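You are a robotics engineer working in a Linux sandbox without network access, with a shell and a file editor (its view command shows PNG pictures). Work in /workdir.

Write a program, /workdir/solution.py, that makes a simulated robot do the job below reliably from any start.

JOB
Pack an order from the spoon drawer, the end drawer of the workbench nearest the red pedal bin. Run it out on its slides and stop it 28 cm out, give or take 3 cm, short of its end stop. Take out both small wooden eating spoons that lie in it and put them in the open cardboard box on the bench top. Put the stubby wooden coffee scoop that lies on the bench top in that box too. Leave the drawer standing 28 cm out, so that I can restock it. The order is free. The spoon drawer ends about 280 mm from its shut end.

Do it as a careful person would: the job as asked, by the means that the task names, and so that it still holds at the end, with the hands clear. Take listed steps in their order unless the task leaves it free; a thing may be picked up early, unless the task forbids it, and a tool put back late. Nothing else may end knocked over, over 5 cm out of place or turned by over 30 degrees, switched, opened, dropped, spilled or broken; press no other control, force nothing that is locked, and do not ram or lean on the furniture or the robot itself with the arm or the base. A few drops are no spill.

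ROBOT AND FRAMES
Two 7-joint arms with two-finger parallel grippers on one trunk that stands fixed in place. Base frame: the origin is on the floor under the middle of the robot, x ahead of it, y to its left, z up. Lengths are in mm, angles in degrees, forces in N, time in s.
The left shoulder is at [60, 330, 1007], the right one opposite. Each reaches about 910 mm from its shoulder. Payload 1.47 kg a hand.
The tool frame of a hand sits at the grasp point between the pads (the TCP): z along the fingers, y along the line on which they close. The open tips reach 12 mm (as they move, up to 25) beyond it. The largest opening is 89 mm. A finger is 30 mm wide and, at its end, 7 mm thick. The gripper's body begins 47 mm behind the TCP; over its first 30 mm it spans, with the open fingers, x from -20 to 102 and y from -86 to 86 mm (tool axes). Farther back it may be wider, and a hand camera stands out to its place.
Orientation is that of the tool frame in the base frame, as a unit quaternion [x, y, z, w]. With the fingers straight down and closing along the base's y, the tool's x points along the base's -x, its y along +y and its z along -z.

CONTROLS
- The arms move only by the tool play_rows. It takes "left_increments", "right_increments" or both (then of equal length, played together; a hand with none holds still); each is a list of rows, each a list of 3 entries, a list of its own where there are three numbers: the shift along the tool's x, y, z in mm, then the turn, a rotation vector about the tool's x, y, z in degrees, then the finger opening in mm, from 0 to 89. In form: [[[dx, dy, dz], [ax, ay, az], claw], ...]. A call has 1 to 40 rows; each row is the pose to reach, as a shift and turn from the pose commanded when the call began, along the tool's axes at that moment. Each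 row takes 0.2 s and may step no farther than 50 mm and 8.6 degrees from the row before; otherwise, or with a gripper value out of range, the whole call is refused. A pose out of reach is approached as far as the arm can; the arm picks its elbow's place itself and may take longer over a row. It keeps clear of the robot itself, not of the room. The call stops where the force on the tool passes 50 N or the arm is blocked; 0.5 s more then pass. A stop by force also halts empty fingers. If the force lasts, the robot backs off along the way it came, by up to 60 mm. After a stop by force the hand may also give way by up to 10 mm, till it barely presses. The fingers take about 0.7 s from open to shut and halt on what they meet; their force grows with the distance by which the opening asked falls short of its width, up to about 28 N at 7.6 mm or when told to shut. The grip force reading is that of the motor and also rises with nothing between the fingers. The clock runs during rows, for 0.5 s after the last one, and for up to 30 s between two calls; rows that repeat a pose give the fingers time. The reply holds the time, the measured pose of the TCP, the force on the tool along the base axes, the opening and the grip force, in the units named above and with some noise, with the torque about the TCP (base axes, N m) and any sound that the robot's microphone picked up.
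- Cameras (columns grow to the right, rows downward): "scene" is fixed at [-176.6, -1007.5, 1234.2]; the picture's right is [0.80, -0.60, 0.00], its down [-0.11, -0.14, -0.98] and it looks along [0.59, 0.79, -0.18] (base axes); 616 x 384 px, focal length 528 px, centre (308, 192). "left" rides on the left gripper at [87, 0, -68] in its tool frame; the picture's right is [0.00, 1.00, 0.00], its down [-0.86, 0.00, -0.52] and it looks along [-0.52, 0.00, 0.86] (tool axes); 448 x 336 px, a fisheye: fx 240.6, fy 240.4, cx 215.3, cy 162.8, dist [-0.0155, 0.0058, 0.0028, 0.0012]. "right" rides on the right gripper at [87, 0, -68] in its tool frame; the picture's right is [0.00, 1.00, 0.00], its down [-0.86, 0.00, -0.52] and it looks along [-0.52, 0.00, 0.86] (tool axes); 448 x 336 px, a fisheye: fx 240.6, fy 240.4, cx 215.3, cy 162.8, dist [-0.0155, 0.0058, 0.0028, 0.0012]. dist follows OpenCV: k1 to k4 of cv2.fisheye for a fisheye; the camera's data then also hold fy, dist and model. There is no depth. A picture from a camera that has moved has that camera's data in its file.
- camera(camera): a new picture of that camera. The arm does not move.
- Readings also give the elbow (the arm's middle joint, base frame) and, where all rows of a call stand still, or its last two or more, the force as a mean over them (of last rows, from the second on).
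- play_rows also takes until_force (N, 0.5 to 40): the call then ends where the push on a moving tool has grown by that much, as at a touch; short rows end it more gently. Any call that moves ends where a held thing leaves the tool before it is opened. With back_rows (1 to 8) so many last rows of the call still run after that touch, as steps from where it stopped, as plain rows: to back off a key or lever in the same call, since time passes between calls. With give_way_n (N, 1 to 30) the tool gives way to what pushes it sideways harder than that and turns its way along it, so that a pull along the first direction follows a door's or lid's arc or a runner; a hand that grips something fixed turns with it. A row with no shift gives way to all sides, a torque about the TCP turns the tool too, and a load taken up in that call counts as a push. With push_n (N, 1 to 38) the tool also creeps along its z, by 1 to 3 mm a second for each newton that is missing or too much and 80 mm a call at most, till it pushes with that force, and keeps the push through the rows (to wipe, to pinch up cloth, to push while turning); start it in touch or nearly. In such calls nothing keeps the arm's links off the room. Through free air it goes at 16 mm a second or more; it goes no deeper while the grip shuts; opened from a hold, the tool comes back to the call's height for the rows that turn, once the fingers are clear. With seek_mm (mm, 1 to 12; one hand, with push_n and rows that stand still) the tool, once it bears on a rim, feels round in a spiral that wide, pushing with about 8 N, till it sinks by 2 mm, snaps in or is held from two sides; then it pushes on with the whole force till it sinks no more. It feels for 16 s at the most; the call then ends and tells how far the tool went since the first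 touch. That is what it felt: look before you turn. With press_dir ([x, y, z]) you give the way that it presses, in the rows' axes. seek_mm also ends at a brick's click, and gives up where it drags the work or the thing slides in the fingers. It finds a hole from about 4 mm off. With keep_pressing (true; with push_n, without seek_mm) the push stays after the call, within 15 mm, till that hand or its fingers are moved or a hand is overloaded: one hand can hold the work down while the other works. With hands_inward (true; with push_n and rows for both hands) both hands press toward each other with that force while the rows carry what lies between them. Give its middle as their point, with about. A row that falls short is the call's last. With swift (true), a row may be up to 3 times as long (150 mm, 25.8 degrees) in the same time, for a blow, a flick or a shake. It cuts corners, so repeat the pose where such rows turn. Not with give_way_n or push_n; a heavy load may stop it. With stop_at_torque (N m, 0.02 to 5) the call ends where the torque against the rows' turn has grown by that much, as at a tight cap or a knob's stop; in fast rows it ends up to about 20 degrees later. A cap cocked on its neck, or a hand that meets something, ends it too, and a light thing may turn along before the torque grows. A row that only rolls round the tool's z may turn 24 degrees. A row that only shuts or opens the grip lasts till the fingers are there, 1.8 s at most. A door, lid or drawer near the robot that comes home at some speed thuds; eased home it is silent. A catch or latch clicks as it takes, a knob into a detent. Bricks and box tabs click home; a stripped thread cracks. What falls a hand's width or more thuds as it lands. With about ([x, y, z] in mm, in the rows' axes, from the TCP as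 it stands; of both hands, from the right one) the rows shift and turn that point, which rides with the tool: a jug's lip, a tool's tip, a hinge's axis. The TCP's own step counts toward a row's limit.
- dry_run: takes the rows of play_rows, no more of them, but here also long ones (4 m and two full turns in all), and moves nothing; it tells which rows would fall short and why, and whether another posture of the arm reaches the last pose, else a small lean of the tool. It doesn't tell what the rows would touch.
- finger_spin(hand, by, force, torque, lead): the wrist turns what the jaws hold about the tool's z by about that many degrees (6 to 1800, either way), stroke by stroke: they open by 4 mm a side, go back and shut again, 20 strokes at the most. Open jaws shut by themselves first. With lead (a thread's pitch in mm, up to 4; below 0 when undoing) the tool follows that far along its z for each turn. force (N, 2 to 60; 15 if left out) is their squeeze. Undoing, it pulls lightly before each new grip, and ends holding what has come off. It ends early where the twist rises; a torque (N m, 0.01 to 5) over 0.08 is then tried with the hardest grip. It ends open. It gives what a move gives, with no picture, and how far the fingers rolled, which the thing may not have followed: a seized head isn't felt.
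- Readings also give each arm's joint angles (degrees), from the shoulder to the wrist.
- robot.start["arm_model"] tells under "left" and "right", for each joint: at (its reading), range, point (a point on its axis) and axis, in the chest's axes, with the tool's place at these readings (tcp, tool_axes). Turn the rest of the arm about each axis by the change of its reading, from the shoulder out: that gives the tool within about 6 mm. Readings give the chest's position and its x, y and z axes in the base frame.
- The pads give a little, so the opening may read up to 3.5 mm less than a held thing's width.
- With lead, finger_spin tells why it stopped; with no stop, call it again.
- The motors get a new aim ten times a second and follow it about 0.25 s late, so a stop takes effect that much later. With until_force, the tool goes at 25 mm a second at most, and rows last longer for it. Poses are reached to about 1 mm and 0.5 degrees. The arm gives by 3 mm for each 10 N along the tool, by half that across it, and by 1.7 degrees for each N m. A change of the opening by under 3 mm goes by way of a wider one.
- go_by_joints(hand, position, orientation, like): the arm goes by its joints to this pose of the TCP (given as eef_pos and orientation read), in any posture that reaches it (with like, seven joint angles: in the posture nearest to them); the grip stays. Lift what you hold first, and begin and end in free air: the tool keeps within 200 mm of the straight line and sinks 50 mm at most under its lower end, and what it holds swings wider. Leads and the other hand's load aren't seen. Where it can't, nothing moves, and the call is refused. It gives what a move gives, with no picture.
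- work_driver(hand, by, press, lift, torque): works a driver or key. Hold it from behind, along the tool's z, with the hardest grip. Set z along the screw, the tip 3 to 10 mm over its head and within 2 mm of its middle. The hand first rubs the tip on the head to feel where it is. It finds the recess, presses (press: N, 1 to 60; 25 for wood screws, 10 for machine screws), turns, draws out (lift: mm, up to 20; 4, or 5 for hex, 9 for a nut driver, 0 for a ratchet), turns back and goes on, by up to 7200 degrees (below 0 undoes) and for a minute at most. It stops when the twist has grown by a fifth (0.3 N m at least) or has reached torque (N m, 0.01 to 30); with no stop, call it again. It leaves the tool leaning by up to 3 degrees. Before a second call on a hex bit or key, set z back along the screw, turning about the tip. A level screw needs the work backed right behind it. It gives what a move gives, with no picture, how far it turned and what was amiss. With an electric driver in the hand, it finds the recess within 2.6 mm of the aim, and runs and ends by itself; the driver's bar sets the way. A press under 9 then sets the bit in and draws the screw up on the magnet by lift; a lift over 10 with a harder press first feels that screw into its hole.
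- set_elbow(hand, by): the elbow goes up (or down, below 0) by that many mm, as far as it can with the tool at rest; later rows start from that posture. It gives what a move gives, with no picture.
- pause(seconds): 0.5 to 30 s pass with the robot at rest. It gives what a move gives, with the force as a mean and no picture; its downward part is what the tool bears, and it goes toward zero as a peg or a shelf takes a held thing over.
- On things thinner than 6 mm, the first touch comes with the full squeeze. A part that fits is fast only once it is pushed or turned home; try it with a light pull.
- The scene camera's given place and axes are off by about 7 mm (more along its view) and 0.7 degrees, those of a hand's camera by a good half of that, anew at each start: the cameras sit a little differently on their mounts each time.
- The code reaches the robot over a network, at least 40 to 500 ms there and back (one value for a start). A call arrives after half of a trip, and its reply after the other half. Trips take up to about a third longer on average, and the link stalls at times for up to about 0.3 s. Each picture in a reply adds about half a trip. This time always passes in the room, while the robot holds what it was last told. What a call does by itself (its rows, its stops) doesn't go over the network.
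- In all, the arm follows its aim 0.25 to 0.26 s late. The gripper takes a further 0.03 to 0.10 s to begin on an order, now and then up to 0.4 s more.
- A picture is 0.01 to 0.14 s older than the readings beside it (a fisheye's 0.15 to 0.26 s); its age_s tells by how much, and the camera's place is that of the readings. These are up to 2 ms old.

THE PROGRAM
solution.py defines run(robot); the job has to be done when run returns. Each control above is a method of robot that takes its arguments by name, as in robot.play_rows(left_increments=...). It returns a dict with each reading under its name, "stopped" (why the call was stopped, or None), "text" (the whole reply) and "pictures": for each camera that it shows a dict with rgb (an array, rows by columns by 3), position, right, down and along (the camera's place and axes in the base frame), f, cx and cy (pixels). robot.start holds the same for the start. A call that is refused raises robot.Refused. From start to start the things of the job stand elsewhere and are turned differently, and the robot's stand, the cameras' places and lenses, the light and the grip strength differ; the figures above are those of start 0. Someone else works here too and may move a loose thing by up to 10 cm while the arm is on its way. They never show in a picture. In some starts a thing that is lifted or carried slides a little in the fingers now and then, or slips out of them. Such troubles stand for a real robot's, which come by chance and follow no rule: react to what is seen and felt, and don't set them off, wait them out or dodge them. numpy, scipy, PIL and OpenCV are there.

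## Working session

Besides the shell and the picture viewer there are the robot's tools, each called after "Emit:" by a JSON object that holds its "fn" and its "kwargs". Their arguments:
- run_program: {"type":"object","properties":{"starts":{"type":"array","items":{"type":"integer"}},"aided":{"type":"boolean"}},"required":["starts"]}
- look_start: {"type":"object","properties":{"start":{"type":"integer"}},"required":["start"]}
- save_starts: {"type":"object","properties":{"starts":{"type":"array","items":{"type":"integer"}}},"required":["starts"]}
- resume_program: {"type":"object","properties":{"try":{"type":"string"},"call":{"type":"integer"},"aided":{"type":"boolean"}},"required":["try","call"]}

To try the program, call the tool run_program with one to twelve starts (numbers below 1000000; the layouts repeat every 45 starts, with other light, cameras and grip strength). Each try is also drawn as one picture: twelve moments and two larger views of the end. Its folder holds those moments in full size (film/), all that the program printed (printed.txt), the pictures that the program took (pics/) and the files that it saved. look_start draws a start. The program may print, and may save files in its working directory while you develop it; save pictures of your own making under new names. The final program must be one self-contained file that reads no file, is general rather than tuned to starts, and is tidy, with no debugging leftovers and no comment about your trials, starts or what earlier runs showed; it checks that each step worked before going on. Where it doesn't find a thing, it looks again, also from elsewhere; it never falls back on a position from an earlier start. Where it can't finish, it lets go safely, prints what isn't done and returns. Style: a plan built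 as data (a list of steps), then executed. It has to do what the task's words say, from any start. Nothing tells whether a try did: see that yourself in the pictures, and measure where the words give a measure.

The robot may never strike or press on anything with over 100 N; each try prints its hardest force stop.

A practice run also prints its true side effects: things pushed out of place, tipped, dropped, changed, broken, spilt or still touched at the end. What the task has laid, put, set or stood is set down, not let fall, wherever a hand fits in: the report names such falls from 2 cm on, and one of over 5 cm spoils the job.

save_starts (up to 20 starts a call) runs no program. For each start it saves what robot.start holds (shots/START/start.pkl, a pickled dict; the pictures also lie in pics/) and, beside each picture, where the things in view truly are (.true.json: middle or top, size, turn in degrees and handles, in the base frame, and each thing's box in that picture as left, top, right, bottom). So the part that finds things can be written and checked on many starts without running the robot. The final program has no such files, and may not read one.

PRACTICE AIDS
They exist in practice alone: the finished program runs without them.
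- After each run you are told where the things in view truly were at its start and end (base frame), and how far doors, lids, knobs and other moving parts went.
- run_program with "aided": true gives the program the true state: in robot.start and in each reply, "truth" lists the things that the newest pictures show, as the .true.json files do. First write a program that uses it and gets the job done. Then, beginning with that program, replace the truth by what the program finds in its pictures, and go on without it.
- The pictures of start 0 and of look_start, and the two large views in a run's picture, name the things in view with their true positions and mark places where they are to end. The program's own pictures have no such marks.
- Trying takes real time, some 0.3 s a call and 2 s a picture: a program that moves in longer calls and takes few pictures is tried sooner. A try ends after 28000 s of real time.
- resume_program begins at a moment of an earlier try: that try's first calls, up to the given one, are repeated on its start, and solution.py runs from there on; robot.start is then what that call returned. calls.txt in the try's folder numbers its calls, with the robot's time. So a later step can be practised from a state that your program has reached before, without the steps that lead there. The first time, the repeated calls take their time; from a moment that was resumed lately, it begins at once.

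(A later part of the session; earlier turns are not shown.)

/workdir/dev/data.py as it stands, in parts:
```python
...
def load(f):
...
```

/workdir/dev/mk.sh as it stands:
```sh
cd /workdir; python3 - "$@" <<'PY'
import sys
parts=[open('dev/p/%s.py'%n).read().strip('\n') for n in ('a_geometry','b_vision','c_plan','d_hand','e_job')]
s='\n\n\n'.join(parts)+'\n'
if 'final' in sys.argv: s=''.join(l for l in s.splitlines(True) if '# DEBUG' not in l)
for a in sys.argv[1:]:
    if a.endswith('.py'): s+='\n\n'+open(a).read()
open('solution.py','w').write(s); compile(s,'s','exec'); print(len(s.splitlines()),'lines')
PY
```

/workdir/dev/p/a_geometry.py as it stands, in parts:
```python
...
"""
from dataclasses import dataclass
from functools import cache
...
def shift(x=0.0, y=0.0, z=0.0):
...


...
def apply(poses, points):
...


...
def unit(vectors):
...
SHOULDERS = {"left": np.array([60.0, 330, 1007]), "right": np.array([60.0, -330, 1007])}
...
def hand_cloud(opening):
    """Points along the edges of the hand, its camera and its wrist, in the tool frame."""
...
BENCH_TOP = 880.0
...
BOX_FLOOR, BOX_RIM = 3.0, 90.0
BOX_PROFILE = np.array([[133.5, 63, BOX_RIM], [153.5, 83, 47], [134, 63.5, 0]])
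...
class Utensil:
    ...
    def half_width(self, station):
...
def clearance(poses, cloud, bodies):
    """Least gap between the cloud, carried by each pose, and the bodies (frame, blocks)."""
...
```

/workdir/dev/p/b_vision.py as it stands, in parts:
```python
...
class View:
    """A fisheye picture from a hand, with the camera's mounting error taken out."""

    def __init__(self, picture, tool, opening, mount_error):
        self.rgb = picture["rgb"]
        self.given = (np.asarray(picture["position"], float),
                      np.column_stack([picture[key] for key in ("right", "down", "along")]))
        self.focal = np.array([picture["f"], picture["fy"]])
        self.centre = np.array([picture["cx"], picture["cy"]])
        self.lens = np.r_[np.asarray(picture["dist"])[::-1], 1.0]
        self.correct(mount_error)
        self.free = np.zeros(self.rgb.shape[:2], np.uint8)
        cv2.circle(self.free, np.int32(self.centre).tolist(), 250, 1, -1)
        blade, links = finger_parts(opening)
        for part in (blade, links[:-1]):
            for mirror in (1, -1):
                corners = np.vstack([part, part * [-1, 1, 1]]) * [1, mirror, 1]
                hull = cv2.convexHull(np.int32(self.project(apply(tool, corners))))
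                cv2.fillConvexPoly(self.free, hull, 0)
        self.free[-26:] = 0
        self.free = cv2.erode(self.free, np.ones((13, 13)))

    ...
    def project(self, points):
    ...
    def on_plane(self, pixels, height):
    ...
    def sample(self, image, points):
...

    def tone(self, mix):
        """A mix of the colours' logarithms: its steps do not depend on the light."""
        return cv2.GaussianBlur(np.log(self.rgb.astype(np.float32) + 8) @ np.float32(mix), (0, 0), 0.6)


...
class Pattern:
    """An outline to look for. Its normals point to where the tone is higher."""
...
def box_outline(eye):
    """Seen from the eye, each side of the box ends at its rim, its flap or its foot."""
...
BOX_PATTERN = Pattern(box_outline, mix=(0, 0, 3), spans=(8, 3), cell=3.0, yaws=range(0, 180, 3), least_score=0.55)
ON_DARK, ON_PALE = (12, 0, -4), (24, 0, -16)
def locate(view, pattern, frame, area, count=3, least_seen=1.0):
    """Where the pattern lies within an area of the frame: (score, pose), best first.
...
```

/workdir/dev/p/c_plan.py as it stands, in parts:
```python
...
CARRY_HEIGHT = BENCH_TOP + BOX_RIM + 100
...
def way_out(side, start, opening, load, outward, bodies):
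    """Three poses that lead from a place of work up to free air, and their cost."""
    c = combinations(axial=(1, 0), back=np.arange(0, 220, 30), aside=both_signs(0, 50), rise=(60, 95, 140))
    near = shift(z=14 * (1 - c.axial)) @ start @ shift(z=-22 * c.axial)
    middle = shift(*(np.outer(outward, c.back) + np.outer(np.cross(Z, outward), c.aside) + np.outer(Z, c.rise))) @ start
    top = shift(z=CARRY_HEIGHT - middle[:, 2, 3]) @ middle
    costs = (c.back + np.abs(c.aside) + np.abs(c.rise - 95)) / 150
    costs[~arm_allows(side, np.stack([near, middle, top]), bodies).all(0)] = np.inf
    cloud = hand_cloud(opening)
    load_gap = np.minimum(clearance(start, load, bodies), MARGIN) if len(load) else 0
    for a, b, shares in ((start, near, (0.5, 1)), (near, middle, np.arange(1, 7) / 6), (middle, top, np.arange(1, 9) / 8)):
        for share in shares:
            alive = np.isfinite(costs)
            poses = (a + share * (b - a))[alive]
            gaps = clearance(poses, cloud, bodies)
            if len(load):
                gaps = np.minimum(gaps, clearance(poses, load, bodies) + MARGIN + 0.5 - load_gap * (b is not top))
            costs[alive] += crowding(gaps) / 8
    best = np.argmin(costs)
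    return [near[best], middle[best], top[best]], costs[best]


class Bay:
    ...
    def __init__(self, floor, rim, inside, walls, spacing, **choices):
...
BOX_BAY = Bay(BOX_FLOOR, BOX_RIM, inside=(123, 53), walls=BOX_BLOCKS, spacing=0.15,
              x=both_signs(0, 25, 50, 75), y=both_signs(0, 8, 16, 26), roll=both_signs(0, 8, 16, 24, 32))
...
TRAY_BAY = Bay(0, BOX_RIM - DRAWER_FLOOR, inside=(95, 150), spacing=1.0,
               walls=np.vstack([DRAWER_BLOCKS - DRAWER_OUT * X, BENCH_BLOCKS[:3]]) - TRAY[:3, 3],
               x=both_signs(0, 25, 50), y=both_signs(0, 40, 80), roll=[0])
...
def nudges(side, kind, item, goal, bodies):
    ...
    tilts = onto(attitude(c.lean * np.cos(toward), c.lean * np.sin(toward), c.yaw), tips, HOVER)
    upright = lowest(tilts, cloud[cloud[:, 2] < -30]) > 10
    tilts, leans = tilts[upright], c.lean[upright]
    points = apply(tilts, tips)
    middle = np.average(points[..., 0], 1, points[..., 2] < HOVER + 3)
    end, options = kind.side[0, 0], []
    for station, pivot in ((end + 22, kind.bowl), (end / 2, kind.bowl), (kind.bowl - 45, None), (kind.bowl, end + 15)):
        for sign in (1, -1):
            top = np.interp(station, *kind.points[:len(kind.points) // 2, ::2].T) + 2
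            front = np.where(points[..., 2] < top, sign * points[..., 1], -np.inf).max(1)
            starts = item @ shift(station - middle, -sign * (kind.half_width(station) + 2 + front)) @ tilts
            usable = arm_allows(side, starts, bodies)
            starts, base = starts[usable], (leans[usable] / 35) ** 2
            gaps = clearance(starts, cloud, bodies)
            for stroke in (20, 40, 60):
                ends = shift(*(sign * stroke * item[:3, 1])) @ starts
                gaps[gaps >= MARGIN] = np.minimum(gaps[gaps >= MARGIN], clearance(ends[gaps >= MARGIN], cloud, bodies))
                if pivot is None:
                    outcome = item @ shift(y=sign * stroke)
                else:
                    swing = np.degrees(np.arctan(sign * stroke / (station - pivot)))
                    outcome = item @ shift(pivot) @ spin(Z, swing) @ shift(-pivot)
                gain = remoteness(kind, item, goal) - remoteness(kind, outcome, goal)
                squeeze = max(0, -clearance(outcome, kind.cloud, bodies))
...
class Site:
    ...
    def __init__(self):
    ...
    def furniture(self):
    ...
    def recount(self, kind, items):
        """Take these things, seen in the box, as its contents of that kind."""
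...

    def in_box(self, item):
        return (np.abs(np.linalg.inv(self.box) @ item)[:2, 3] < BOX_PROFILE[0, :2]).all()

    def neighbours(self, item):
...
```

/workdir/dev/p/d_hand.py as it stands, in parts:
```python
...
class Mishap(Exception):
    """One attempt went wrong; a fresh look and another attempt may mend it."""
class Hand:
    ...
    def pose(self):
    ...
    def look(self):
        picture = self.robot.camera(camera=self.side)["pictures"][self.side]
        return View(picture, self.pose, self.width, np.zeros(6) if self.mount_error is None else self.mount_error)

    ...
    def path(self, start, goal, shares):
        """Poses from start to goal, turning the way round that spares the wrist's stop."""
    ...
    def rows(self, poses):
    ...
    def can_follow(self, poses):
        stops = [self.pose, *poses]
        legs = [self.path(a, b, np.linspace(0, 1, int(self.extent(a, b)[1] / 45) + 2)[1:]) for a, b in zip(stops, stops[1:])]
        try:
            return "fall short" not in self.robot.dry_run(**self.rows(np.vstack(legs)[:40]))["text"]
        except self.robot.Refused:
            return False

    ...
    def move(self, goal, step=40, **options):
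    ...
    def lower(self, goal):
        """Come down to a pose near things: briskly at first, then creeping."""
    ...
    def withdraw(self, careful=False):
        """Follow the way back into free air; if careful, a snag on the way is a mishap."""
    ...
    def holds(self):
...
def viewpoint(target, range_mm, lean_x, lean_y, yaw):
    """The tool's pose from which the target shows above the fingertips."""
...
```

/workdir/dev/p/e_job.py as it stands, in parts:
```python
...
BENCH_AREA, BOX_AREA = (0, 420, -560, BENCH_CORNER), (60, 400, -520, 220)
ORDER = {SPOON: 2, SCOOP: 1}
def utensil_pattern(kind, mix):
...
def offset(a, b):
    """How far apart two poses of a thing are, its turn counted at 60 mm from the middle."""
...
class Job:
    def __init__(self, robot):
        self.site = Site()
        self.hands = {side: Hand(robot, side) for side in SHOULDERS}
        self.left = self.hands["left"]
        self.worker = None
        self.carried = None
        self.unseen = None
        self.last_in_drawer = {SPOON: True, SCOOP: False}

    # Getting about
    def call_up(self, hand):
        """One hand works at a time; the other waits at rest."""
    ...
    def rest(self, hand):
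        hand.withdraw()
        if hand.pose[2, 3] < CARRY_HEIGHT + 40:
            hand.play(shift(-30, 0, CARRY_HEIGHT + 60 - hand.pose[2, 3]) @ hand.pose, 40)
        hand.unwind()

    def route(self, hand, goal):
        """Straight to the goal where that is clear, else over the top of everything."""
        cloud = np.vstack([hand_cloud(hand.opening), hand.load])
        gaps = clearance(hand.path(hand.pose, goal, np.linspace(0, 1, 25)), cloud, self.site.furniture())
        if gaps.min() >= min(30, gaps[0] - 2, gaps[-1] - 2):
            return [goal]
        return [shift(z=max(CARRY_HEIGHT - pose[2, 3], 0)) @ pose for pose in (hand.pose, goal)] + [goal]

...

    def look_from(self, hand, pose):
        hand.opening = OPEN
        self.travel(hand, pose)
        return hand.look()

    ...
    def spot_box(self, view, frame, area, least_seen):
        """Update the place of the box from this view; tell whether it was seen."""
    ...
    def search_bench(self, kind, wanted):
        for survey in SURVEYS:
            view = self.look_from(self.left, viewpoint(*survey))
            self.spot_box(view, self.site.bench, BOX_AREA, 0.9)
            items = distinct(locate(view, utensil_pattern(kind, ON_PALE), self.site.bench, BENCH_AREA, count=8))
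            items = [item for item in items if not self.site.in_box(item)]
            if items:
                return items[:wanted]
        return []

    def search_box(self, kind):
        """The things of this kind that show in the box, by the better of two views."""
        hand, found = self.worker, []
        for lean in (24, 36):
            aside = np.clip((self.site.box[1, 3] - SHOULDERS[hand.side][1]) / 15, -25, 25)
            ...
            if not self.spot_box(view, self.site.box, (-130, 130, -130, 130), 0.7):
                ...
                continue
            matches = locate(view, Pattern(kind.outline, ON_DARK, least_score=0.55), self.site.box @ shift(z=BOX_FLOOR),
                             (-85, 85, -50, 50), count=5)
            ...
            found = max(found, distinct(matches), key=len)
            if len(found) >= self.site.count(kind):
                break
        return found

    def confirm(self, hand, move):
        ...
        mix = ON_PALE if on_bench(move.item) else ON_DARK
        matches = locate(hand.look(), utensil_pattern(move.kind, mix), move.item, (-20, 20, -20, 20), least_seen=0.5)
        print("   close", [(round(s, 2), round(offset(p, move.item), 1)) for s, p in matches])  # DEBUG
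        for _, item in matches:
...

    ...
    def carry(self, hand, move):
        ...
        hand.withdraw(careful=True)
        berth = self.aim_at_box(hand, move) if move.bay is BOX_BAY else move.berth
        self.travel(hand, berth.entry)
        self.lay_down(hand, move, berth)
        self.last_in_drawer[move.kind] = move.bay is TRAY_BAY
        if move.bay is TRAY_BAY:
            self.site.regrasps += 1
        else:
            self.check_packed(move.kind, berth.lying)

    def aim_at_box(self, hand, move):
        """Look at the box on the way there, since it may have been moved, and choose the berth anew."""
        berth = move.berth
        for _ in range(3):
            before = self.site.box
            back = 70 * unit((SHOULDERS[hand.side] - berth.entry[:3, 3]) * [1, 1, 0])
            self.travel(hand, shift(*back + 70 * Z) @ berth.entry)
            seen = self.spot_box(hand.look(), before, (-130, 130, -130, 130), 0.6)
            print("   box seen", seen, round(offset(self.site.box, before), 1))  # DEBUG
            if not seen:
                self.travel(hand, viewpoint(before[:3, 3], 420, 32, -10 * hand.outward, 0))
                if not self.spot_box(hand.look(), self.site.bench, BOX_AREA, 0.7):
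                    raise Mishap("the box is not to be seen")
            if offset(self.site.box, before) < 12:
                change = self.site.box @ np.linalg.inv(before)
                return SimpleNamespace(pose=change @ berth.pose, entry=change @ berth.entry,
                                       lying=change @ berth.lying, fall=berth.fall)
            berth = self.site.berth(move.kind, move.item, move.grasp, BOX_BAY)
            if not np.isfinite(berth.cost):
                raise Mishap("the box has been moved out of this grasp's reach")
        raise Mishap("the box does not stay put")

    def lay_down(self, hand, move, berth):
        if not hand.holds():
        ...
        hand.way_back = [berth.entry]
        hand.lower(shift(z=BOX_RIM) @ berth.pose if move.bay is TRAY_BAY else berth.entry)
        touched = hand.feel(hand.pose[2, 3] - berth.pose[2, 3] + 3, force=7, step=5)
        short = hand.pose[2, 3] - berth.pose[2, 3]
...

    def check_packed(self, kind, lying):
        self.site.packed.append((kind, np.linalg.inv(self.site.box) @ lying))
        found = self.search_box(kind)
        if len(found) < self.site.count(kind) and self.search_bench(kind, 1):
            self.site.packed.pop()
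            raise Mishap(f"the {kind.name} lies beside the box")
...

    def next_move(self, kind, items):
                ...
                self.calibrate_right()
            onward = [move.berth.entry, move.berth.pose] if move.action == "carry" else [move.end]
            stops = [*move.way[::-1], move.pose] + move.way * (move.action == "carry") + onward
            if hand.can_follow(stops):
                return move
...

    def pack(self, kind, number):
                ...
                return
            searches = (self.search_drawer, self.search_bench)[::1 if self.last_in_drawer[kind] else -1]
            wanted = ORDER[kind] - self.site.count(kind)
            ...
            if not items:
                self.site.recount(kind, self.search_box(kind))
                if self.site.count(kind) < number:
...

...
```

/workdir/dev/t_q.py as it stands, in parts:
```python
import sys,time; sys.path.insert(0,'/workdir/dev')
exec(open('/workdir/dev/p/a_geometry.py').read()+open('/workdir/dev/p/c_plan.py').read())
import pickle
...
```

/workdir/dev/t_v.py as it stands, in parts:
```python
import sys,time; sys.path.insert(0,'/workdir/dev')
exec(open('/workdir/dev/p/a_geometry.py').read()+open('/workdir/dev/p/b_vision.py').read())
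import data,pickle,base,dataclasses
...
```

```bash
cd /workdir; python3 - <<'EOF'
def sub(f,pairs):
    s=open(f).read()
    for a,b in pairs:
        assert a in s,(f,a)
        s=s.replace(a,b)
    open(f,'w').write(s)
def between(f,a,b,new):
    s=open(f).read(); i=s.index(a); j=s.index(b,i); open(f,'w').write(s[:i]+new+s[j:])
sub('dev/p/b_vision.py',[("def __init__(self, picture, tool, opening, mount_error):","def __init__(self, picture, tool, opening, mount_error, load=()):"),
("        self.free[-26:] = 0\n","        if len(load):\n            cv2.fillPoly(self.free, [np.int32(self.project(apply(tool, load[:-2])))], 0)\n        self.free[-26:] = 0\n"),
("    def tone(self","    def share_seen(self, points):\n        return self.sample(self.free, points[None]).mean()\n\n    def tone(self")])
sub('dev/p/d_hand.py',[("        return View(picture, self.pose, self.width, np.zeros(6) if self.mount_error is None else self.mount_error)",
"        mount_error = np.zeros(6) if self.mount_error is None else self.mount_error\n        return View(picture, self.pose, self.width, mount_error, self.load)"),
('''            return "fall short" not in self.robot.dry_run(**self.rows(np.vstack(legs)[:40]))["text"]
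''','''            verdict = self.robot.dry_run(**self.rows(np.vstack(legs)[:40]))["text"]
            if "fall short" in verdict: print("   dry", self.side, [len(l) for l in legs], verdict[:230].replace("\\n", " "))  # DEBUG
            return "fall short" not in verdict
''')])
sub('dev/p/c_plan.py',[("::2].T) + 2","::2].T) + 7"),("(kind.half_width(station) + 2 + front)","(kind.half_width(station) + 3 + front)"),
("ends = shift(*(sign * stroke * item[:3, 1])) @ starts","ends = shift(*(sign * (stroke + 3) * item[:3, 1])) @ starts"),
("""    def in_box(self, item):
        return (np.abs(np.linalg.inv(self.box) @ item)[:2, 3] < BOX_PROFILE[0, :2]).all()
""","""    def hides(self, view, item):
        \"\"\"Whether the line of sight to this place on the bench leads through the box.\"\"\"
        sight = [view.on_plane(view.project(item[:3, 3]), BENCH_TOP + height) for height in (0, 45, BOX_RIM)]
        return (np.abs(apply(np.linalg.inv(self.box), np.array(sight))[:, :2]) < BOX_PROFILE[0, :2]).all(1).any()
""")])
E='dev/p/e_job.py'
between(E,"    def route(self","    def look_from(",'''    def route(self, hand, start, goal):
        """The lowest clear way between two poses. A load stays over the drawer and the bench."""
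        cloud, crossing = np.vstack([hand_cloud(hand.opening), hand.load]), []
        if len(hand.load):
            poses = hand.path(start, goal, np.linspace(0, 1, 25))
            x, y, _ = apply(np.linalg.inv(self.site.bench) @ poses, hand.load).mean(1).T
            edge = np.abs(x - 30).argmin()
            if x.min() < 0 < x.max() and y[edge] < -150:
                crossing = [shift(y=-130 - y[edge]) @ poses[edge]]
        back = unit((SHOULDERS[hand.side] - goal[:3, 3]) * [1, 1, 0])
        above = [[shift(z=max(height - start[2, 3], 0)) @ start,
                  *[shift(z=max(height - pose[2, 3], 0)) @ pose for pose in crossing],
                  shift(*(back * np.clip(height - goal[2, 3], 0, 60) + Z * max(height - goal[2, 3], 0))) @ goal]
                 for height in (CARRY_HEIGHT, CARRY_HEIGHT + 60)]
        for stops in (crossing, *above):
            stops = [start, *stops, goal]
            poses = np.vstack([hand.path(a, b, np.linspace(0, 1, 20)) for a, b in zip(stops, stops[1:])])
            gaps = clearance(poses, cloud, self.site.furniture())
            if gaps.min() >= min(30, gaps[0] - 2, gaps[-1] - 2):
                break
        return stops[1:]

    def travel(self, hand, goal):
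        self.call_up(hand)
        if not hand.can_follow(self.route(hand, hand.pose, goal)) and not len(hand.load):
            self.rest(hand)
        for stop in self.route(hand, hand.pose, goal):
            hand.move(stop)

''')
sub(E,[("items = [item for item in items if not self.site.in_box(item)]","items = [item for item in items if not self.site.hides(view, item)]"),
("    def search_box(self, kind):","    def search_box(self, kind, wanted, least_score=0.75):"),
("Pattern(kind.outline, ON_DARK, least_score=0.55)","Pattern(kind.outline, ON_DARK, least_score=least_score)"),
("            if len(found) >= self.site.count(kind):\n                break\n        return found","            if len(found) >= wanted:\n                break\n        return found[:wanted]"),
("""        matches = locate(hand.look(), utensil_pattern(move.kind, mix), move.item, (-20, 20, -20, 20), least_seen=0.5)
""","""        view = hand.look()
        if view.share_seen(apply(move.item, move.kind.points)) < 0.5:
            return np.eye(4)
        matches = locate(view, utensil_pattern(move.kind, mix), move.item, (-20, 20, -20, 20), least_seen=0.5)
"""),
("        self.unseen = None\n","        self.unseen = None\n        self.slipped = False\n"),
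("""            searches = (self""","""            if self.slipped:
                self.slipped, found = False, self.search_box(kind, self.site.count(kind) + 1)
                if len(found) > self.site.count(kind):
                    print(f"The {kind.name} that slipped has fallen into the box.")
                    self.site.recount(kind, found)
                    continue
            searches = (self"""),
("self.site.recount(kind, self.search_box(kind))","self.site.recount(kind, self.search_box(kind, ORDER[kind], least_score=0.62))"),
("""        found = self.search_box(kind)
        if len(found) < self.site.count(kind) and self.search_bench(kind, 1):
""","""        found = self.search_box(kind, self.site.count(kind))
        if len(found) == self.site.count(kind):
            self.site.recount(kind, found)
        elif self.search_bench(kind, 1):
"""),
("        hand.withdraw()\n        if hand.holds():","        self.slipped = len(hand.load) > 0 and not hand.holds()\n        hand.withdraw()\n        if hand.holds():"),
("""        berth = self.aim_at_box(hand, move) if move.bay is BOX_BAY else move.berth
        self.travel(hand, berth.entry)
""","""        self.travel(hand, move.berth.entry)
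        berth = self.aim_at_box(hand, move) if move.bay is BOX_BAY else move.berth
"""),
("""        hand.lower(shift(z=BOX_RIM) @ berth.pose if move.bay is TRAY_BAY else berth.entry)
""","""        if move.bay is TRAY_BAY:
            hand.move(shift(z=berth.entry[2, 3] - berth.pose[2, 3] - 230) @ berth.pose if False else shift(z=-170) @ berth.entry, 25)
""".replace("shift(z=berth.entry[2, 3] - berth.pose[2, 3] - 230) @ berth.pose if False else ","")),
("""            onward = [move.berth.entry, move.berth.pose] if move.action == "carry" else [move.end]
            stops = [*move.way[::-1], move.pose] + move.way * (move.action == "carry") + onward
""","""            onward = [*move.way, move.berth.entry, move.berth.pose] if move.action == "carry" else [move.end]
            stops = [*move.way[::-1], move.pose, *onward]
"""),
])
between(E,"    def aim_at_box(","    def lay_down(",'''    def aim_at_box(self, hand, move):
        """Check from above the berth that the box is still there; if it has been moved, follow it."""
        berth, view, before = move.berth, hand.look(), self.site.box
        matches = locate(view, replace(BOX_PATTERN, yaws=range(-6, 7, 3), least_score=0.0), before, (-15, 15, -15, 15),
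                         count=1, least_seen=0.2)
        print("   entry", [(round(s, 2), np.round((np.linalg.inv(before) @ p)[:2, 3], 1), round(offset(p, before))) for s, p in matches], round(view.share_seen(apply(before, box_outline(apply(np.linalg.inv(before), view.position[None])[0])[0])), 2))  # DEBUG
        if any(score > BOX_PATTERN.least_score and offset(box, before) < 20 for score, box in matches):
            return berth
        for survey in ((before[:3, 3], 420, 40, -10 * hand.outward, 0), (before[:3, 3], 420, 40, 0, 60 * hand.outward)):
            self.travel(hand, viewpoint(*survey))
            if self.spot_box(hand.look(), self.site.bench, BOX_AREA, 0.7):
                break
        else:
            raise Mishap("the box is not to be seen")
        print("   box moved", round(offset(self.site.box, before), 1))  # DEBUG
        berth = self.site.berth(move.kind, move.item, move.grasp, BOX_BAY)
        if not np.isfinite(berth.cost):
            raise Mishap("the box has been moved out of this grasp's reach")
        self.travel(hand, berth.entry)
        return berth

''')
sub('dev/p/a_geometry.py',[("from dataclasses import dataclass","from dataclasses import dataclass, replace")])
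EOF
cat > dev/dbg.py <<'EOF'
import builtins,re,time
_p=builtins.print
def print(*a):
    _p(re.sub(r'np\.(float64|int64|float32)\(([^)]*)\)',r'\2',' '.join(map(str,a))).replace('array','').replace('; the commanded pose is now the measured one','').replace("; the commanded pose now lies on the row's line, as far along as the tool got",'').replace('the force on the tool changed by as much as was asked','TOUCH').replace('  ',' ').replace('  ',' '),flush=True)
EOF
sh dev/mk.sh dev/dbg.py
```

```text
1350 lines
```

Emit:
{"fn": "run_program", "kwargs": {"starts": [1,2,3,5], "aided": true}}

```text
start 1: the program ran to its end; ended at 515 s after 273 calls; force stops 0; side effects: eating was dropped, not set down; finished eating spoon was let fall 3 cm into its place; finished eating spoon was let fall 11 cm into its place; picture: runs/025_start1/film.png
truly, at the start (base frame, mm): spoon drawer middle [816.0, 48.0, 723.0], slid to 0.0 (shut 0.0, open 330.0); order box middle [757.0, -147.0, 925.0], turned 177.0 degrees; finished coffee scoop middle [784.0, 174.0, 890.0], turned 30.0 degrees
truly, at the end (base frame, mm): spoon drawer middle [537.0, 48.0, 723.0], slid to 278.4 (shut 0.0, open 330.0); order box middle [757.0, -147.0, 925.0], turned 177.0 degrees; finished coffee scoop middle [756.0, 260.0, 890.0], turned 22.0 degrees
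truly, parts that move: spoon drawer slides from 0 (shut) to 330 (open) mm: 0 at the start, 0 to 278.5 on the way, 278.4 at the end; scoop drawer slides from 0 (shut) to 330 (open) mm: 0 at the start, 0 to 0 on the way, 0 at the end
er arm; short by 214.0 mm and 14.0 degrees; another posture of the arm reaches the last pose)
 cannot follow right carry
 scoop [([135., 211., 0.])] None
pack the coffee scoop, attempt 4: the hands cannot get at the scoop
 dry right [2, 1, 1, 1, 1, 1, 1, 2, 1] right hand would fall short: row 2, 3, 4, 5, 6, 7, 8, 9 (row 2: the arm would meet the other arm; short by 199.0 mm and 13.0 degrees; another posture of the arm reaches the last pose)
 cannot follow right carry
 dry right [2, 1, 1, 1, 1, 1, 1, 1, 1] right hand would fall short: row 2, 3, 4, 5, 6, 7, 8, 9, 10 (row 2: the arm would meet the other arm; short by 193.0 mm and 13.0 degrees; another posture of the arm reaches the last pose)
 cannot follow right carry
 dry right [2, 1, 1, 1, 1, 1, 1, 2, 1] right hand would fall short: row 2, 3, 4, 5, 6, 7, 8, 9, 10, 11 (row 2: the arm would meet the other arm; short by 158.0 mm and 11.0 degrees; another posture of the arm reaches the last pose)
 cannot follow right carry
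 dry right [2, 1, 1, 1, 1, 1, 1, 1, 1] right hand would fall short: row 2, 3, 4, 8, 9, 10 (row 2: the arm would meet the other arm; short by 204.0 mm and 14.0 degrees; another posture of the arm reaches the last pose)
 cannot follow right carry
 scoop [([134., 210., 0.])] None
pack the coffee scoop, attempt 5: the hands cannot get at the scoop
 dry right [2, 1, 1, 1, 1, 1, 1, 2, 1] right hand would fall short: row 2, 3, 4, 5, 6, 7, 8, 9 (row 2: the arm would meet the other arm; short by 197.0 mm and 13.0 degrees; another posture of the arm reaches the last pose)
 cannot follow right carry
 dry right [2, 1, 1, 1, 1, 1, 1, 1, 1] right hand would fall short: row 2, 3, 4, 5, 6, 7, 8, 9, 10 (row 2: the arm would meet the other arm; short by 193.0 mm and 13.0 degrees; another posture of the arm reaches the last pose)
 cannot follow right carry
 dry right [2, 1, 1, 1, 1, 1, 1, 2, 1] right hand would fall short: row 2, 3, 4, 5, 6, 7, 8, 9, 10, 11 (row 2: the arm would meet the other arm; short by 158.0 mm and 11.0 degrees; another posture of the arm reaches the last pose)
 cannot follow right carry
 dry right [2, 1, 1, 1, 1, 1, 1, 1, 1] right hand would fall short: row 2, 3, 4, 8, 9, 10 (row 2: the arm would meet the other arm; short by 204.0 mm and 14.0 degrees; another posture of the arm reaches the last pose)
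 cannot follow right carry
 scoop [([135., 210., 0.])] None
pack the coffee scoop, attempt 6: the hands cannot get at the scoop
The drawer stands 278 mm out.
Not done: pack the coffee scoop

start 2: the program ran to its end; ended at 1053 s after 518 calls; force stops 0; side effects: none; picture: runs/025_start2/film.png
truly, at the start (base frame, mm): spoon drawer middle [816.0, -52.0, 723.0], slid to 0.0 (shut 0.0, open 330.0); order box middle [731.0, -299.0, 925.0], turned -86.0 degrees; finished coffee scoop middle [784.0, 44.0, 890.0], turned -171.0 degrees
truly, at the end (base frame, mm): spoon drawer middle [538.0, -52.0, 723.0], slid to 277.2 (shut 0.0, open 330.0); order box middle [731.0, -299.0, 925.0], turned -86.0 degrees
truly, parts that move: spoon drawer slides from 0 (shut) to 330 (open) mm: 0 at the start, 0 to 279.7 on the way, 277.2 at the end; scoop drawer slides from 0 (shut) to 330 (open) mm: 0 at the start, 0 to 0 on the way, 0 at the end
ight [2, 1, 1, 1, 1, 1, 1, 4, 1] right hand would fall short: row 3, 4, 5, 6, 7, 8 (row 3: the arm would meet the other arm; short by 127.0 mm and 0.0 degrees; another posture of the arm reaches the last pose)
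 cannot follow right carry
 dry right [3, 1, 1, 1, 1, 1, 1, 5, 1] right hand would fall short: row 5, 6, 7, 8 (row 5: the arm would meet the other arm; short by 76.0 mm and 0.0 degrees; another posture of the arm reaches the last pose)
 cannot follow right carry
 spoon [([ 19., -12., -182.]), ([-106., 11., -182.])] ('left', 'nudge', -1, ([21., -7., 73.]), False)
 close [(0.88, 1.3)]
 floor True -2.3
 nudged None 24
 dry right [3, 1, 1, 1, 1, 1, 1, 1, 1] right hand would fall short: row 5, 6, 7 (row 5: the arm would meet the other arm; short by 42.0 mm and 0.0 degrees; another posture of the arm reaches the last pose)
 cannot follow right carry
 dry right [1, 1, 1, 1, 1, 1, 1, 3, 1] right hand would fall short: row 2, 3, 4, 5, 6, 7 (row 2: the arm would meet the other arm; short by 69.0 mm and 0.0 degrees; another posture of the arm reaches the last pose)
 cannot follow right carry
 spoon [([ 17., -23., -182.]), ([-107., 11., -182.])] ('right', 'carry', 5, ([ 15., -1., 175.]), (-68.0, True, 14, ([ 8., 3., -71.])))
 close [(0.84, 3.4), (0.84, 3.5)]
 floor True -0.6
 width 17.4 16.6
 dry right [1, 5, 2, 1] right hand would fall short: row 6, 7, 8, 9 (row 6: joint 7 at its end (1 is at the shoulder); short by 20.0 mm and 119.0 degrees; another posture of the arm reaches the last pose)
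 entry [(0.9, ([6. , 0.8]), 6)] 0.61
 laid False -2.3 14 15.6
 box spoon [1.0]
 dry right [3, 1, 1, 1, 1, 1, 1, 1, 1] right hand would fall short: row 5, 6, 7 (row 5: the arm would meet the other arm; short by 30.0 mm and 0.0 degrees; another posture of the arm reaches the last pose)
 cannot follow right carry
 spoon [([-106., 11., -182.])] ('right', 'carry', 6, ([ 0., -15., -90.]), (-68.0, True, 14, ([ 8., 1., -86.])))
 close [(0.94, 1.7), (0.94, 1.7)]
 floor True -0.6
 width 17.1 16.6
 entry [(0.76, ([ 6.9, -4.4]), 8)] 0.53
 laid True -2.6 14 0.0
pack the second spoon, attempt 1: the spoon slipped out
 box spoon [0.94, 0.86]
The spoon that slipped has fallen into the box.
 scoop [([162., 96., 0.])] ('right', 'carry', 6, ([26., 20., 14.]), (-22, True, 11, ([ 23., -10., -42.])))
 close [(0.99, 2.7)]
 floor True -0.4
 width 18.8 15.6
 entry [(0.82, ([-1.6, 13.1]), 13)] 0.54
 laid True 2.5 11 18.2
 box scoop [0.86]
The drawer stands 277 mm out.
Not done: pack the first spoon

start 3: the program ran to its end; ended at 563 s after 270 calls; force stops 0; side effects: eating was dropped, not set down; scoop was dropped, not set down; finished eating spoon was let fall 18 cm into its place; finished coffee scoop was let fall 13 cm into its place; picture: runs/025_start3/film.png
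truly, at the start (base frame, mm): spoon drawer middle [866.0, 48.0, 723.0], slid to 0.0 (shut 0.0, open 330.0); order box middle [766.0, -34.0, 925.0], turned -73.0 degrees; finished coffee scoop middle [872.0, 217.0, 890.0], turned 3.0 degrees
truly, at the end (base frame, mm): spoon drawer middle [586.0, 48.0, 723.0], slid to 279.4 (shut 0.0, open 330.0); order box middle [765.0, -33.0, 925.0], turned -73.0 degrees; finished coffee scoop middle [872.0, 104.0, 890.0], turned -33.0 degrees
truly, parts that move: spoon drawer slides from 0 (shut) to 330 (open) mm: 0 at the start, 0 to 280 on the way, 279.4 at the end; scoop drawer slides from 0 (shut) to 330 (open) mm: 0 at the start, 0 to 0 on the way, 0 at the end
.0, False, 1, ([ 0., 36., 90.])))
 close [(0.92, 0.7)]
 floor True 0.0
 width 15.5 15.3
 dry left [7] left hand would fall short: row 5, 6, 7 (row 5: the arm is stretched; short by 7.0 mm and 162.0 degrees; another posture of the arm reaches the last pose)
 laid True 1.2 1 14.6
 spoon [([ 74., -91., -182.]), ([-108., -0., -182.])] ('left', 'carry', 2, ([ 1., -30., -88.]), (-45.0, True, 6, ([ 20., -18., -106.])))
 close [(0.96, 0.6)]
 floor True 0.0
 width 15.7 15.3
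pack the first spoon, attempt 2: the left hand did not arrive (stopped in row 15 (left hand): the held thing left the tool)
 box spoon []
 box spoon []
 spoon [([ 74., -90., -182.]), ([-111., 47., -182.])] ('left', 'carry', 6, ([ -5., -15., -86.]), (-68.0, True, 7, ([ 20., -17., -106.])))
 close [(0.96, 0.4)]
 floor True -0.9
 width 16.5 16.6
 entry [(0.79, ([5.6, 1. ]), 6)] 0.53
 laid False -1.5 7 16.3
 box spoon [1.0, 1.0]
 spoon [([ 74., -90., -182.])] ('left', 'nudge', -1, ([ 44., -13., -106.]), False)
 close [(0.86, 1.2), (0.86, 1.1)]
 floor True -2.6
 nudged None 44
 spoon [([ 64., -104., -182.])] ('left', 'carry', 9, ([ 36., -17., 154.]), (-68.0, True, 11, ([ 28., -15., 61.])))
 close [(0.9, 1.8), (0.9, 2.0)]
 floor True 0.6
 width 17.7 16.6
 dry left [1, 6, 1] left hand would fall short: row 6, 7, 8 (row 6: joint 7 at its end (1 is at the shoulder); short by 12.0 mm and 107.0 degrees; another posture of the arm reaches the last pose)
pack the second spoon, attempt 1: the left hand did not arrive (stopped in row 23 (left hand): the held thing left the tool)
 box spoon [1.0, 1.0, 1.0]
The spoon that slipped has fallen into the box.
 scoop [([197., 167., 0.])] ('left', 'carry', 5, ([30., 2., 5.]), (-22, True, 7, ([ 15., -22., -120.])))
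 close [(0.99, 7.1)]
 floor True 0.2
 width 16.9 15.6
pack the coffee scoop, attempt 1: the left hand did not arrive (stopped in row 13 (left hand): the held thing left the tool)
 box scoop []
 box scoop []
 scoop [([197., 55., 0.])] None
pack the coffee scoop, attempt 2: the hands cannot get at the scoop
 scoop [([198., 56., 0.])] None
pack the coffee scoop, attempt 3: the hands cannot get at the scoop
 scoop [([198., 55., 0.])] None
pack the coffee scoop, attempt 4: the hands cannot get at the scoop
 scoop [([198., 55., 0.])] None
pack the coffee scoop, attempt 5: the hands cannot get at the scoop
 scoop [([198., 55., 0.])] None
pack the coffee scoop, attempt 6: the hands cannot get at the scoop
The drawer stands 278 mm out.
Not done: pack the coffee scoop

start 5: the program ran to its end; ended at 1018 s after 513 calls; force stops 0; side effects: none; picture: runs/025_start5/film.png
truly, at the start (base frame, mm): spoon drawer middle [766.0, -2.0, 723.0], slid to 0.0 (shut 0.0, open 330.0); order box middle [750.0, -160.0, 925.0], turned -100.0 degrees; finished coffee scoop middle [702.0, 171.0, 890.0], turned -25.0 degrees
truly, at the end (base frame, mm): spoon drawer middle [487.0, -2.0, 723.0], slid to 278.4 (shut 0.0, open 330.0); order box middle [751.0, -159.0, 925.0], turned -101.0 degrees; finished coffee scoop middle [734.0, 171.0, 890.0], turned -26.0 degrees
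truly, parts that move: spoon drawer slides from 0 (shut) to 330 (open) mm: 0 at the start, 0 to 279.2 on the way, 278.4 at the end; scoop drawer slides from 0 (shut) to 330 (open) mm: 0 at the start, 0 to 0 on the way, 0 at the end
12.0 degrees; another posture of the arm reaches the last pose)
 cannot follow right nudge
 scoop [([164., 172., 0.])] None
pack the coffee scoop, attempt 5: the hands cannot get at the scoop
 dry right [1, 1, 1, 1, 1, 1, 1, 2, 1] right hand would fall short: row 1, 2, 3, 4, 5, 6, 7, 8 (row 1: the arm would meet the other arm; short by 201.0 mm and 10.0 degrees; another posture of the arm reaches the last pose)
 cannot follow right carry
 dry right [2, 1, 1, 1, 1, 1, 1, 2, 1] right hand would fall short: row 2, 3, 4, 5, 6, 7, 8, 9 (row 2: the arm would meet the other arm; short by 180.0 mm and 10.0 degrees; another posture of the arm reaches the last pose)
 cannot follow right carry
 dry right [2, 1, 1, 1, 1, 1, 1, 2, 1] right hand would fall short: row 2, 3, 4, 5, 6, 7, 8, 9 (row 2: the arm would meet the other arm; short by 206.0 mm and 13.0 degrees; another posture of the arm reaches the last pose)
 cannot follow right carry
 dry right [2, 1, 1, 1, 1, 1, 1, 2, 1] right hand would fall short: row 2, 3, 4, 5, 6, 7, 8, 9 (row 2: the arm would meet the other arm; short by 184.0 mm and 11.0 degrees; another posture of the arm reaches the last pose)
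 cannot follow right carry
 dry right [2, 1, 1, 1, 1] right hand would fall short: row 2, 3, 4, 5, 6 (row 2: the arm would meet the other arm; short by 186.0 mm and 13.0 degrees; another posture of the arm reaches the last pose)
 cannot follow right nudge
 dry right [2, 1, 1, 1, 1] right hand would fall short: row 2, 3, 4, 5, 6 (row 2: the arm would meet the other arm; short by 190.0 mm and 12.0 degrees; another posture of the arm reaches the last pose)
 cannot follow right nudge
 dry right [2, 1, 1, 1, 1] right hand would fall short: row 2, 3, 4, 5, 6 (row 2: the arm would meet the other arm; short by 193.0 mm and 15.0 degrees; another posture of the arm reaches the last pose)
 cannot follow right nudge
 dry right [2, 1, 1, 1, 1] right hand would fall short: row 2, 3, 4, 5, 6 (row 2: the arm would meet the other arm; short by 186.0 mm and 13.0 degrees; another posture of the arm reaches the last pose)
 cannot follow right nudge
 dry right [2, 1, 1, 1, 1] right hand would fall short: row 2, 3, 4, 5, 6 (row 2: the arm would meet the other arm; short by 190.0 mm and 12.0 degrees; another posture of the arm reaches the last pose)
 cannot follow right nudge
 scoop [([164., 172., 0.])] None
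pack the coffee scoop, attempt 6: the hands cannot get at the scoop
The drawer stands 277 mm out.
Not done: pack the coffee scoop
```

```bash
cd /workdir; for s in 1 2 3 5; do echo "== $s"; grep -v -e "other arm" -e "cannot follow" -e "cannot get at" -e "None$" -e "^ close" -e "^ floor" runs/025_start$s/printed.txt | sed 's/would fall short//; s/another posture of the arm reaches the last pose//; s/(1 is at the shoulder)//; s/the left hand did not arrive//; s/the right hand did not arrive//' | cut -c1-170 | head -42; done
```

```text
== 1
 slid 278.5 None [3.4, -4.6, -0.6] [ 45. -0. -90.]
The drawer stands 278 mm out.
 spoon [([ -6., -118., -182.]), ([-120., 8., -182.])] ('right', 'carry', 5, ([ 15., -3., 170.]), (-68.0, True, 17, ([ 34., -11., 163.])))
 width 17.1 16.6
 entry [(0.83, ([-2.5, 0.5]), 4)] 0.49
 laid True 108.3 17 0.1
pack the first spoon, attempt 1: the spoon slipped out
 box spoon [0.99, 0.99]
The spoon that slipped has fallen into the box.
 spoon [([ -7., -118., -182.])] ('left', 'nudge', -18, ([22., -2., 85.]), False)
 nudged None 62
 spoon [([ -7., -50., -182.])] ('left', 'carry', 13, ([ 40., 4., -175.]), (-20.0, False, 2, ([ 0., 48., -90.])))
 width 14.8 12.9
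 laid True -0.2 2 14.8
 spoon [([-109., -16., -182.])] ('right', 'carry', 7, ([ 0., 15., 89.]), (-68.0, True, 17, ([ 34., -11., -18.])))
 width 17.3 16.6
 entry [(0.77, ([6.8, 0.7]), 7)] 0.49
 laid True 15.5 17 0.2
pack the second spoon, attempt 1: the spoon slipped out
 box spoon [0.82, 0.81, 0.8]
The spoon that slipped has fallen into the box.
 scoop [([163., 125., 0.])] ('left', 'nudge', -29, ([19., 11., 30.]), False)
pack the coffee scoop, attempt 1: a finger landed on the scoop
 scoop [([162., 125., 0.])] ('left', 'nudge', -29, ([19., 11., 60.]), False)
 nudged None 63
 scoop [([140., 185., 0.])] ('left', 'nudge', -1, ([21., 6., 16.]), False)
pack the coffee scoop, attempt 2: a finger landed on the scoop
 scoop [([142., 186., 0.])] ('left', 'nudge', -1, ([21., 6., 47.]), False)
 nudged None 23
The drawer stands 278 mm out.
Not done: pack the coffee scoop
== 2
 slid 279.3 None [2.4, -2.3, 2.7] [ 45. 0. -90.]
The drawer stands 280 mm out.
 spoon [([ 15., -49., -182.]), ([ 38., 119., -182.])] ('right', 'carry', 13, ([ 45., -40., -45.]), (6.0, True, 11, ([ 13., 24., 127.])))
 width 19.6 10.1
pack the first spoon, attempt 1: the fingers missed the spoon
 spoon [([ 15., -48., -182.]), ([ 38., 119., -182.])] ('left', 'nudge', -6, ([ 35., -9., -135.]), False)
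 nudged None 64
 spoon [([ -31., -94., -182.]), ([ 39., 119., -182.])] ('right', 'nudge', -1, ([35., -6., 80.]), False)
 nudged None 63
 dry left [5, 1, 1, 1, 1, 1, 1, 3, 1] left hand : row 5, 6, 7, 8, 9, 10, 11 (row 5: joint 7 at its end ; short by 1.0 mm and 8.0 degrees; )
 dry left [5, 1, 1, 1, 1, 1, 1, 3, 1] left hand : row 5, 6, 7, 8, 9, 10, 11 (row 5: joint 7 at its end ; short by 3.0 mm and 7.0 degrees; )
 spoon [([ -16., -65., -182.]), ([ 38., 119., -182.])] ('right', 'carry', 11, ([ 30., -4., 173.]), (6.0, False, 2, ([ 0., 24., -90.])))
 width 19.6 10.1
pack the first spoon, attempt 2: the fingers missed the spoon
 dry left [5, 1, 1, 1, 1, 1, 1, 7, 1] left hand : row 5, 6, 7, 8, 9, 10, 11 (row 5: joint 7 at its end ; short by 2.0 mm and 6.0 degrees; )
 dry left [5, 1, 1, 1, 1, 1, 1, 7, 1] left hand : row 5, 6, 7, 8, 9, 10, 11 (row 5: joint 7 at its end ; short by 2.0 mm and 6.0 degrees; )
 spoon [([ -16., -66., -182.]), ([ 39., 119., -182.])] ('right', 'carry', 11, ([ 40., -5., 173.]), (-20.0, False, 2, ([ 0., 48., -90.])))
 width 14.6 12.9
pack the first spoon, attempt 3:  (stopped in row 5 (right hand): the held thing left the tool)
 box spoon []
 box spoon []
 dry left [5, 1, 1, 1, 1, 1, 1, 3, 1] left hand : row 5, 6, 7, 8, 9, 10, 11, 12 (row 5: joint 7 at its end ; short by 2.0 mm and 12.0 degrees; )
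 dry left [5, 1, 1, 1, 1, 1, 1, 3, 1] left hand : row 5, 6, 7, 8, 9, 10, 11, 12 (row 5: joint 7 at its end ; short by 4.0 mm and 9.0 degrees; )
 spoon [([ -70., -64., -182.]), ([ 39., 120., -182.])] ('right', 'carry', 10, ([ 15., -3., 170.]), (-20.0, False, 2, ([ 0., 12., -90.])))
 width 14.8 12.9
 dry right [6] right hand : row 5, 6 (row 5: joint 7 at its end ; short by 4.0 mm and 60.0 degrees; )
 laid False -1.4 2 14.8
 spoon [([ 39., 119., -182.]), ([-110., 9., -182.])] ('right', 'carry', 2, ([ -0., -30., -90.]), (-45.0, True, 6, ([ 16., -21., -118.])))
 width 15.5 15.3
 dry right [1, 1, 1, 1] right hand : row 1 (row 1: the arm is stretched; short by 19.0 mm and 0.0 degrees; )
pack the first spoon, attempt 4:  (out of reach)
 spoon [([ 38., 119., -182.]), ([-107., 12., -182.])] ('left', 'nudge', -24, ([ 45., 10., -108.]), False)
 nudged None 64
 spoon [([ 26., 55., -182.]), ([-109., 11., -182.])] ('left', 'nudge', -20, ([ 44., -13., -107.]), False)
pack the first spoon, attempt 5:  (stopped in row 2 (left hand): TOUCH)
 spoon [([ 30., 53., -182.]), ([-107., 11., -182.])] ('left', 'nudge', -19, ([ 45., 10., -77.]), False)
pack the first spoon, attempt 6:  (stopped in row 3 (left hand): TOUCH)
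 spoon [([ 32., 51., -182.]), ([-107., 11., -182.])] ('left', 'nudge', -17, ([ 45., 10., -108.]), False)
 nudged None 63
 spoon [([ 19., -12., -182.]), ([-106., 11., -182.])] ('left', 'nudge', -1, ([21., -7., 73.]), False)
 nudged None 24
 spoon [([ 17., -23., -182.]), ([-107., 11., -182.])] ('right', 'carry', 5, ([ 15., -1., 175.]), (-68.0, True, 14, ([ 8., 3., -71.])))
== 3
 slid 279.7 None [2.2, -3.3, -0.8] [ 45. 0. -90.]
The drawer stands 279 mm out.
 spoon [([-122., 84., -182.]), ([ 73., -91., -182.])] ('left', 'carry', 9, ([-15., -2., 7.]), (-45.0, False, 1, ([ 0., 24., -90.])))
 width 15.6 15.3
pack the first spoon, attempt 1:  (stopped in row 4 (left hand): the held thing left the tool)
 box spoon []
 box spoon []
 spoon [([ 74., -90., -182.]), ([-121., 87., -182.])] ('left', 'carry', 9, ([ -30., -5., -170.]), (-45.0, False, 1, ([ 0., 36., 90.])))
 width 15.5 15.3
 dry left [7] left hand : row 5, 6, 7 (row 5: the arm is stretched; short by 7.0 mm and 162.0 degrees; )
 laid True 1.2 1 14.6
 spoon [([ 74., -91., -182.]), ([-108., -0., -182.])] ('left', 'carry', 2, ([ 1., -30., -88.]), (-45.0, True, 6, ([ 20., -18., -106.])))
 width 15.7 15.3
pack the first spoon, attempt 2:  (stopped in row 15 (left hand): the held thing left the tool)
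 box spoon []
 box spoon []
 spoon [([ 74., -90., -182.]), ([-111., 47., -182.])] ('left', 'carry', 6, ([ -5., -15., -86.]), (-68.0, True, 7, ([ 20., -17., -106.])))
 width 16.5 16.6
 entry [(0.79, ([5.6, 1. ]), 6)] 0.53
 laid False -1.5 7 16.3
 box spoon [1.0, 1.0]
 spoon [([ 74., -90., -182.])] ('left', 'nudge', -1, ([ 44., -13., -106.]), False)
 nudged None 44
 spoon [([ 64., -104., -182.])] ('left', 'carry', 9, ([ 36., -17., 154.]), (-68.0, True, 11, ([ 28., -15., 61.])))
 width 17.7 16.6
 dry left [1, 6, 1] left hand : row 6, 7, 8 (row 6: joint 7 at its end ; short by 12.0 mm and 107.0 degrees; )
pack the second spoon, attempt 1:  (stopped in row 23 (left hand): the held thing left the tool)
 box spoon [1.0, 1.0, 1.0]
The spoon that slipped has fallen into the box.
 scoop [([197., 167., 0.])] ('left', 'carry', 5, ([30., 2., 5.]), (-22, True, 7, ([ 15., -22., -120.])))
 width 16.9 15.6
pack the coffee scoop, attempt 1:  (stopped in row 13 (left hand): the held thing left the tool)
 box scoop []
 box scoop []
The drawer stands 278 mm out.
Not done: pack the coffee scoop
== 5
 slid 240.9 stopped in row 29 (left hand): the arm was blocked (hand on something outside) [-2.6, 0.1, 1.0] [ 45. -0. -90.]
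run the drawer out, attempt 1: the drawer did not run freely (stopped in row 29 (left hand): the arm was blocked (hand on something outside))
 slid 245.8 stopped in row 2 (left hand): the arm was blocked (hand on something outside) [-3.4, 1.3, -0.7] [ 46. 0. -90.]
run the drawer out, attempt 2: the drawer did not run freely (stopped in row 2 (left hand): the arm was blocked (hand on something outside))
 slid 279.6 None [2.1, -2.5, 3.6] [ 45. -0. -90.]
The drawer stands 278 mm out.
 spoon [([ -43., 123., -182.]), ([-179., -49., -182.])] ('right', 'carry', 4, ([28., 11., 21.]), (-68.0, True, 5, ([ 18., 20., 112.])))
 width 17.3 16.6
 entry [(0.97, ([ 4.2, -0.1]), 5)] 0.58
 laid True -1.6 5 0.1
pack the first spoon, attempt 1: the spoon slipped out
 box spoon [1.0, 1.0]
The spoon that slipped has fallen into the box.
 spoon [([-179., -49., -182.])] ('left', 'nudge', -9, ([-30., -20., 93.]), False)
 nudged None 44
 spoon [([-144., -46., -182.])] ('right', 'carry', 7, ([-6., 15., 91.]), (-45.0, True, 16, ([ 8., 3., 109.])))
 width 15.5 15.3
 entry [(0.98, ([ 1.8, -0.1]), 2)] 0.52
 laid False -1.8 16 15.5
 box spoon [1.0, 1.0, 1.0]
 scoop [([133., 172., 0.])] ('left', 'nudge', -3, ([ -0., -0., -22.]), False)
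pack the coffee scoop, attempt 1: a finger landed on the scoop
 scoop [([134., 170., 0.])] ('left', 'nudge', -2, ([ 0., -0., 8.]), False)
 nudged None 23
 scoop [([131., 151., 0.])] ('left', 'nudge', -6, ([-0., -0., -2.]), False)
 nudged None 23
 scoop [([138., 172., 0.])] ('left', 'nudge', -3, ([ 0., -0., 38.]), False)
 nudged None 23
 scoop [([136., 152., 0.])] ('left', 'nudge', -4, ([ 0., -0., 25.]), False)
 nudged None 23
 scoop [([144., 172., 0.])] ('left', 'nudge', 7, ([ -0., -0., -21.]), False)
 nudged None 23
 scoop [([142., 151., 0.])] ('left', 'nudge', -5, ([ 0., -0., 59.]), False)
 nudged None 23
 scoop [([149., 169., 0.])] ('left', 'nudge', 7, ([ 0., -0., 7.]), False)
 nudged None 24
 scoop [([147., 149., 0.])] ('left', 'nudge', 6, ([-0., -0., -2.]), False)
 nudged None 23
pack the coffee scoop, attempt 2: the scoop has not come into the box
 scoop [([154., 168., 0.])] ('left', 'nudge', 8, ([ 0., -0., 39.]), False)
 nudged None 23
 scoop [([150., 148., 0.])] ('left', 'nudge', 6, ([ 0., -0., 28.]), False)
```

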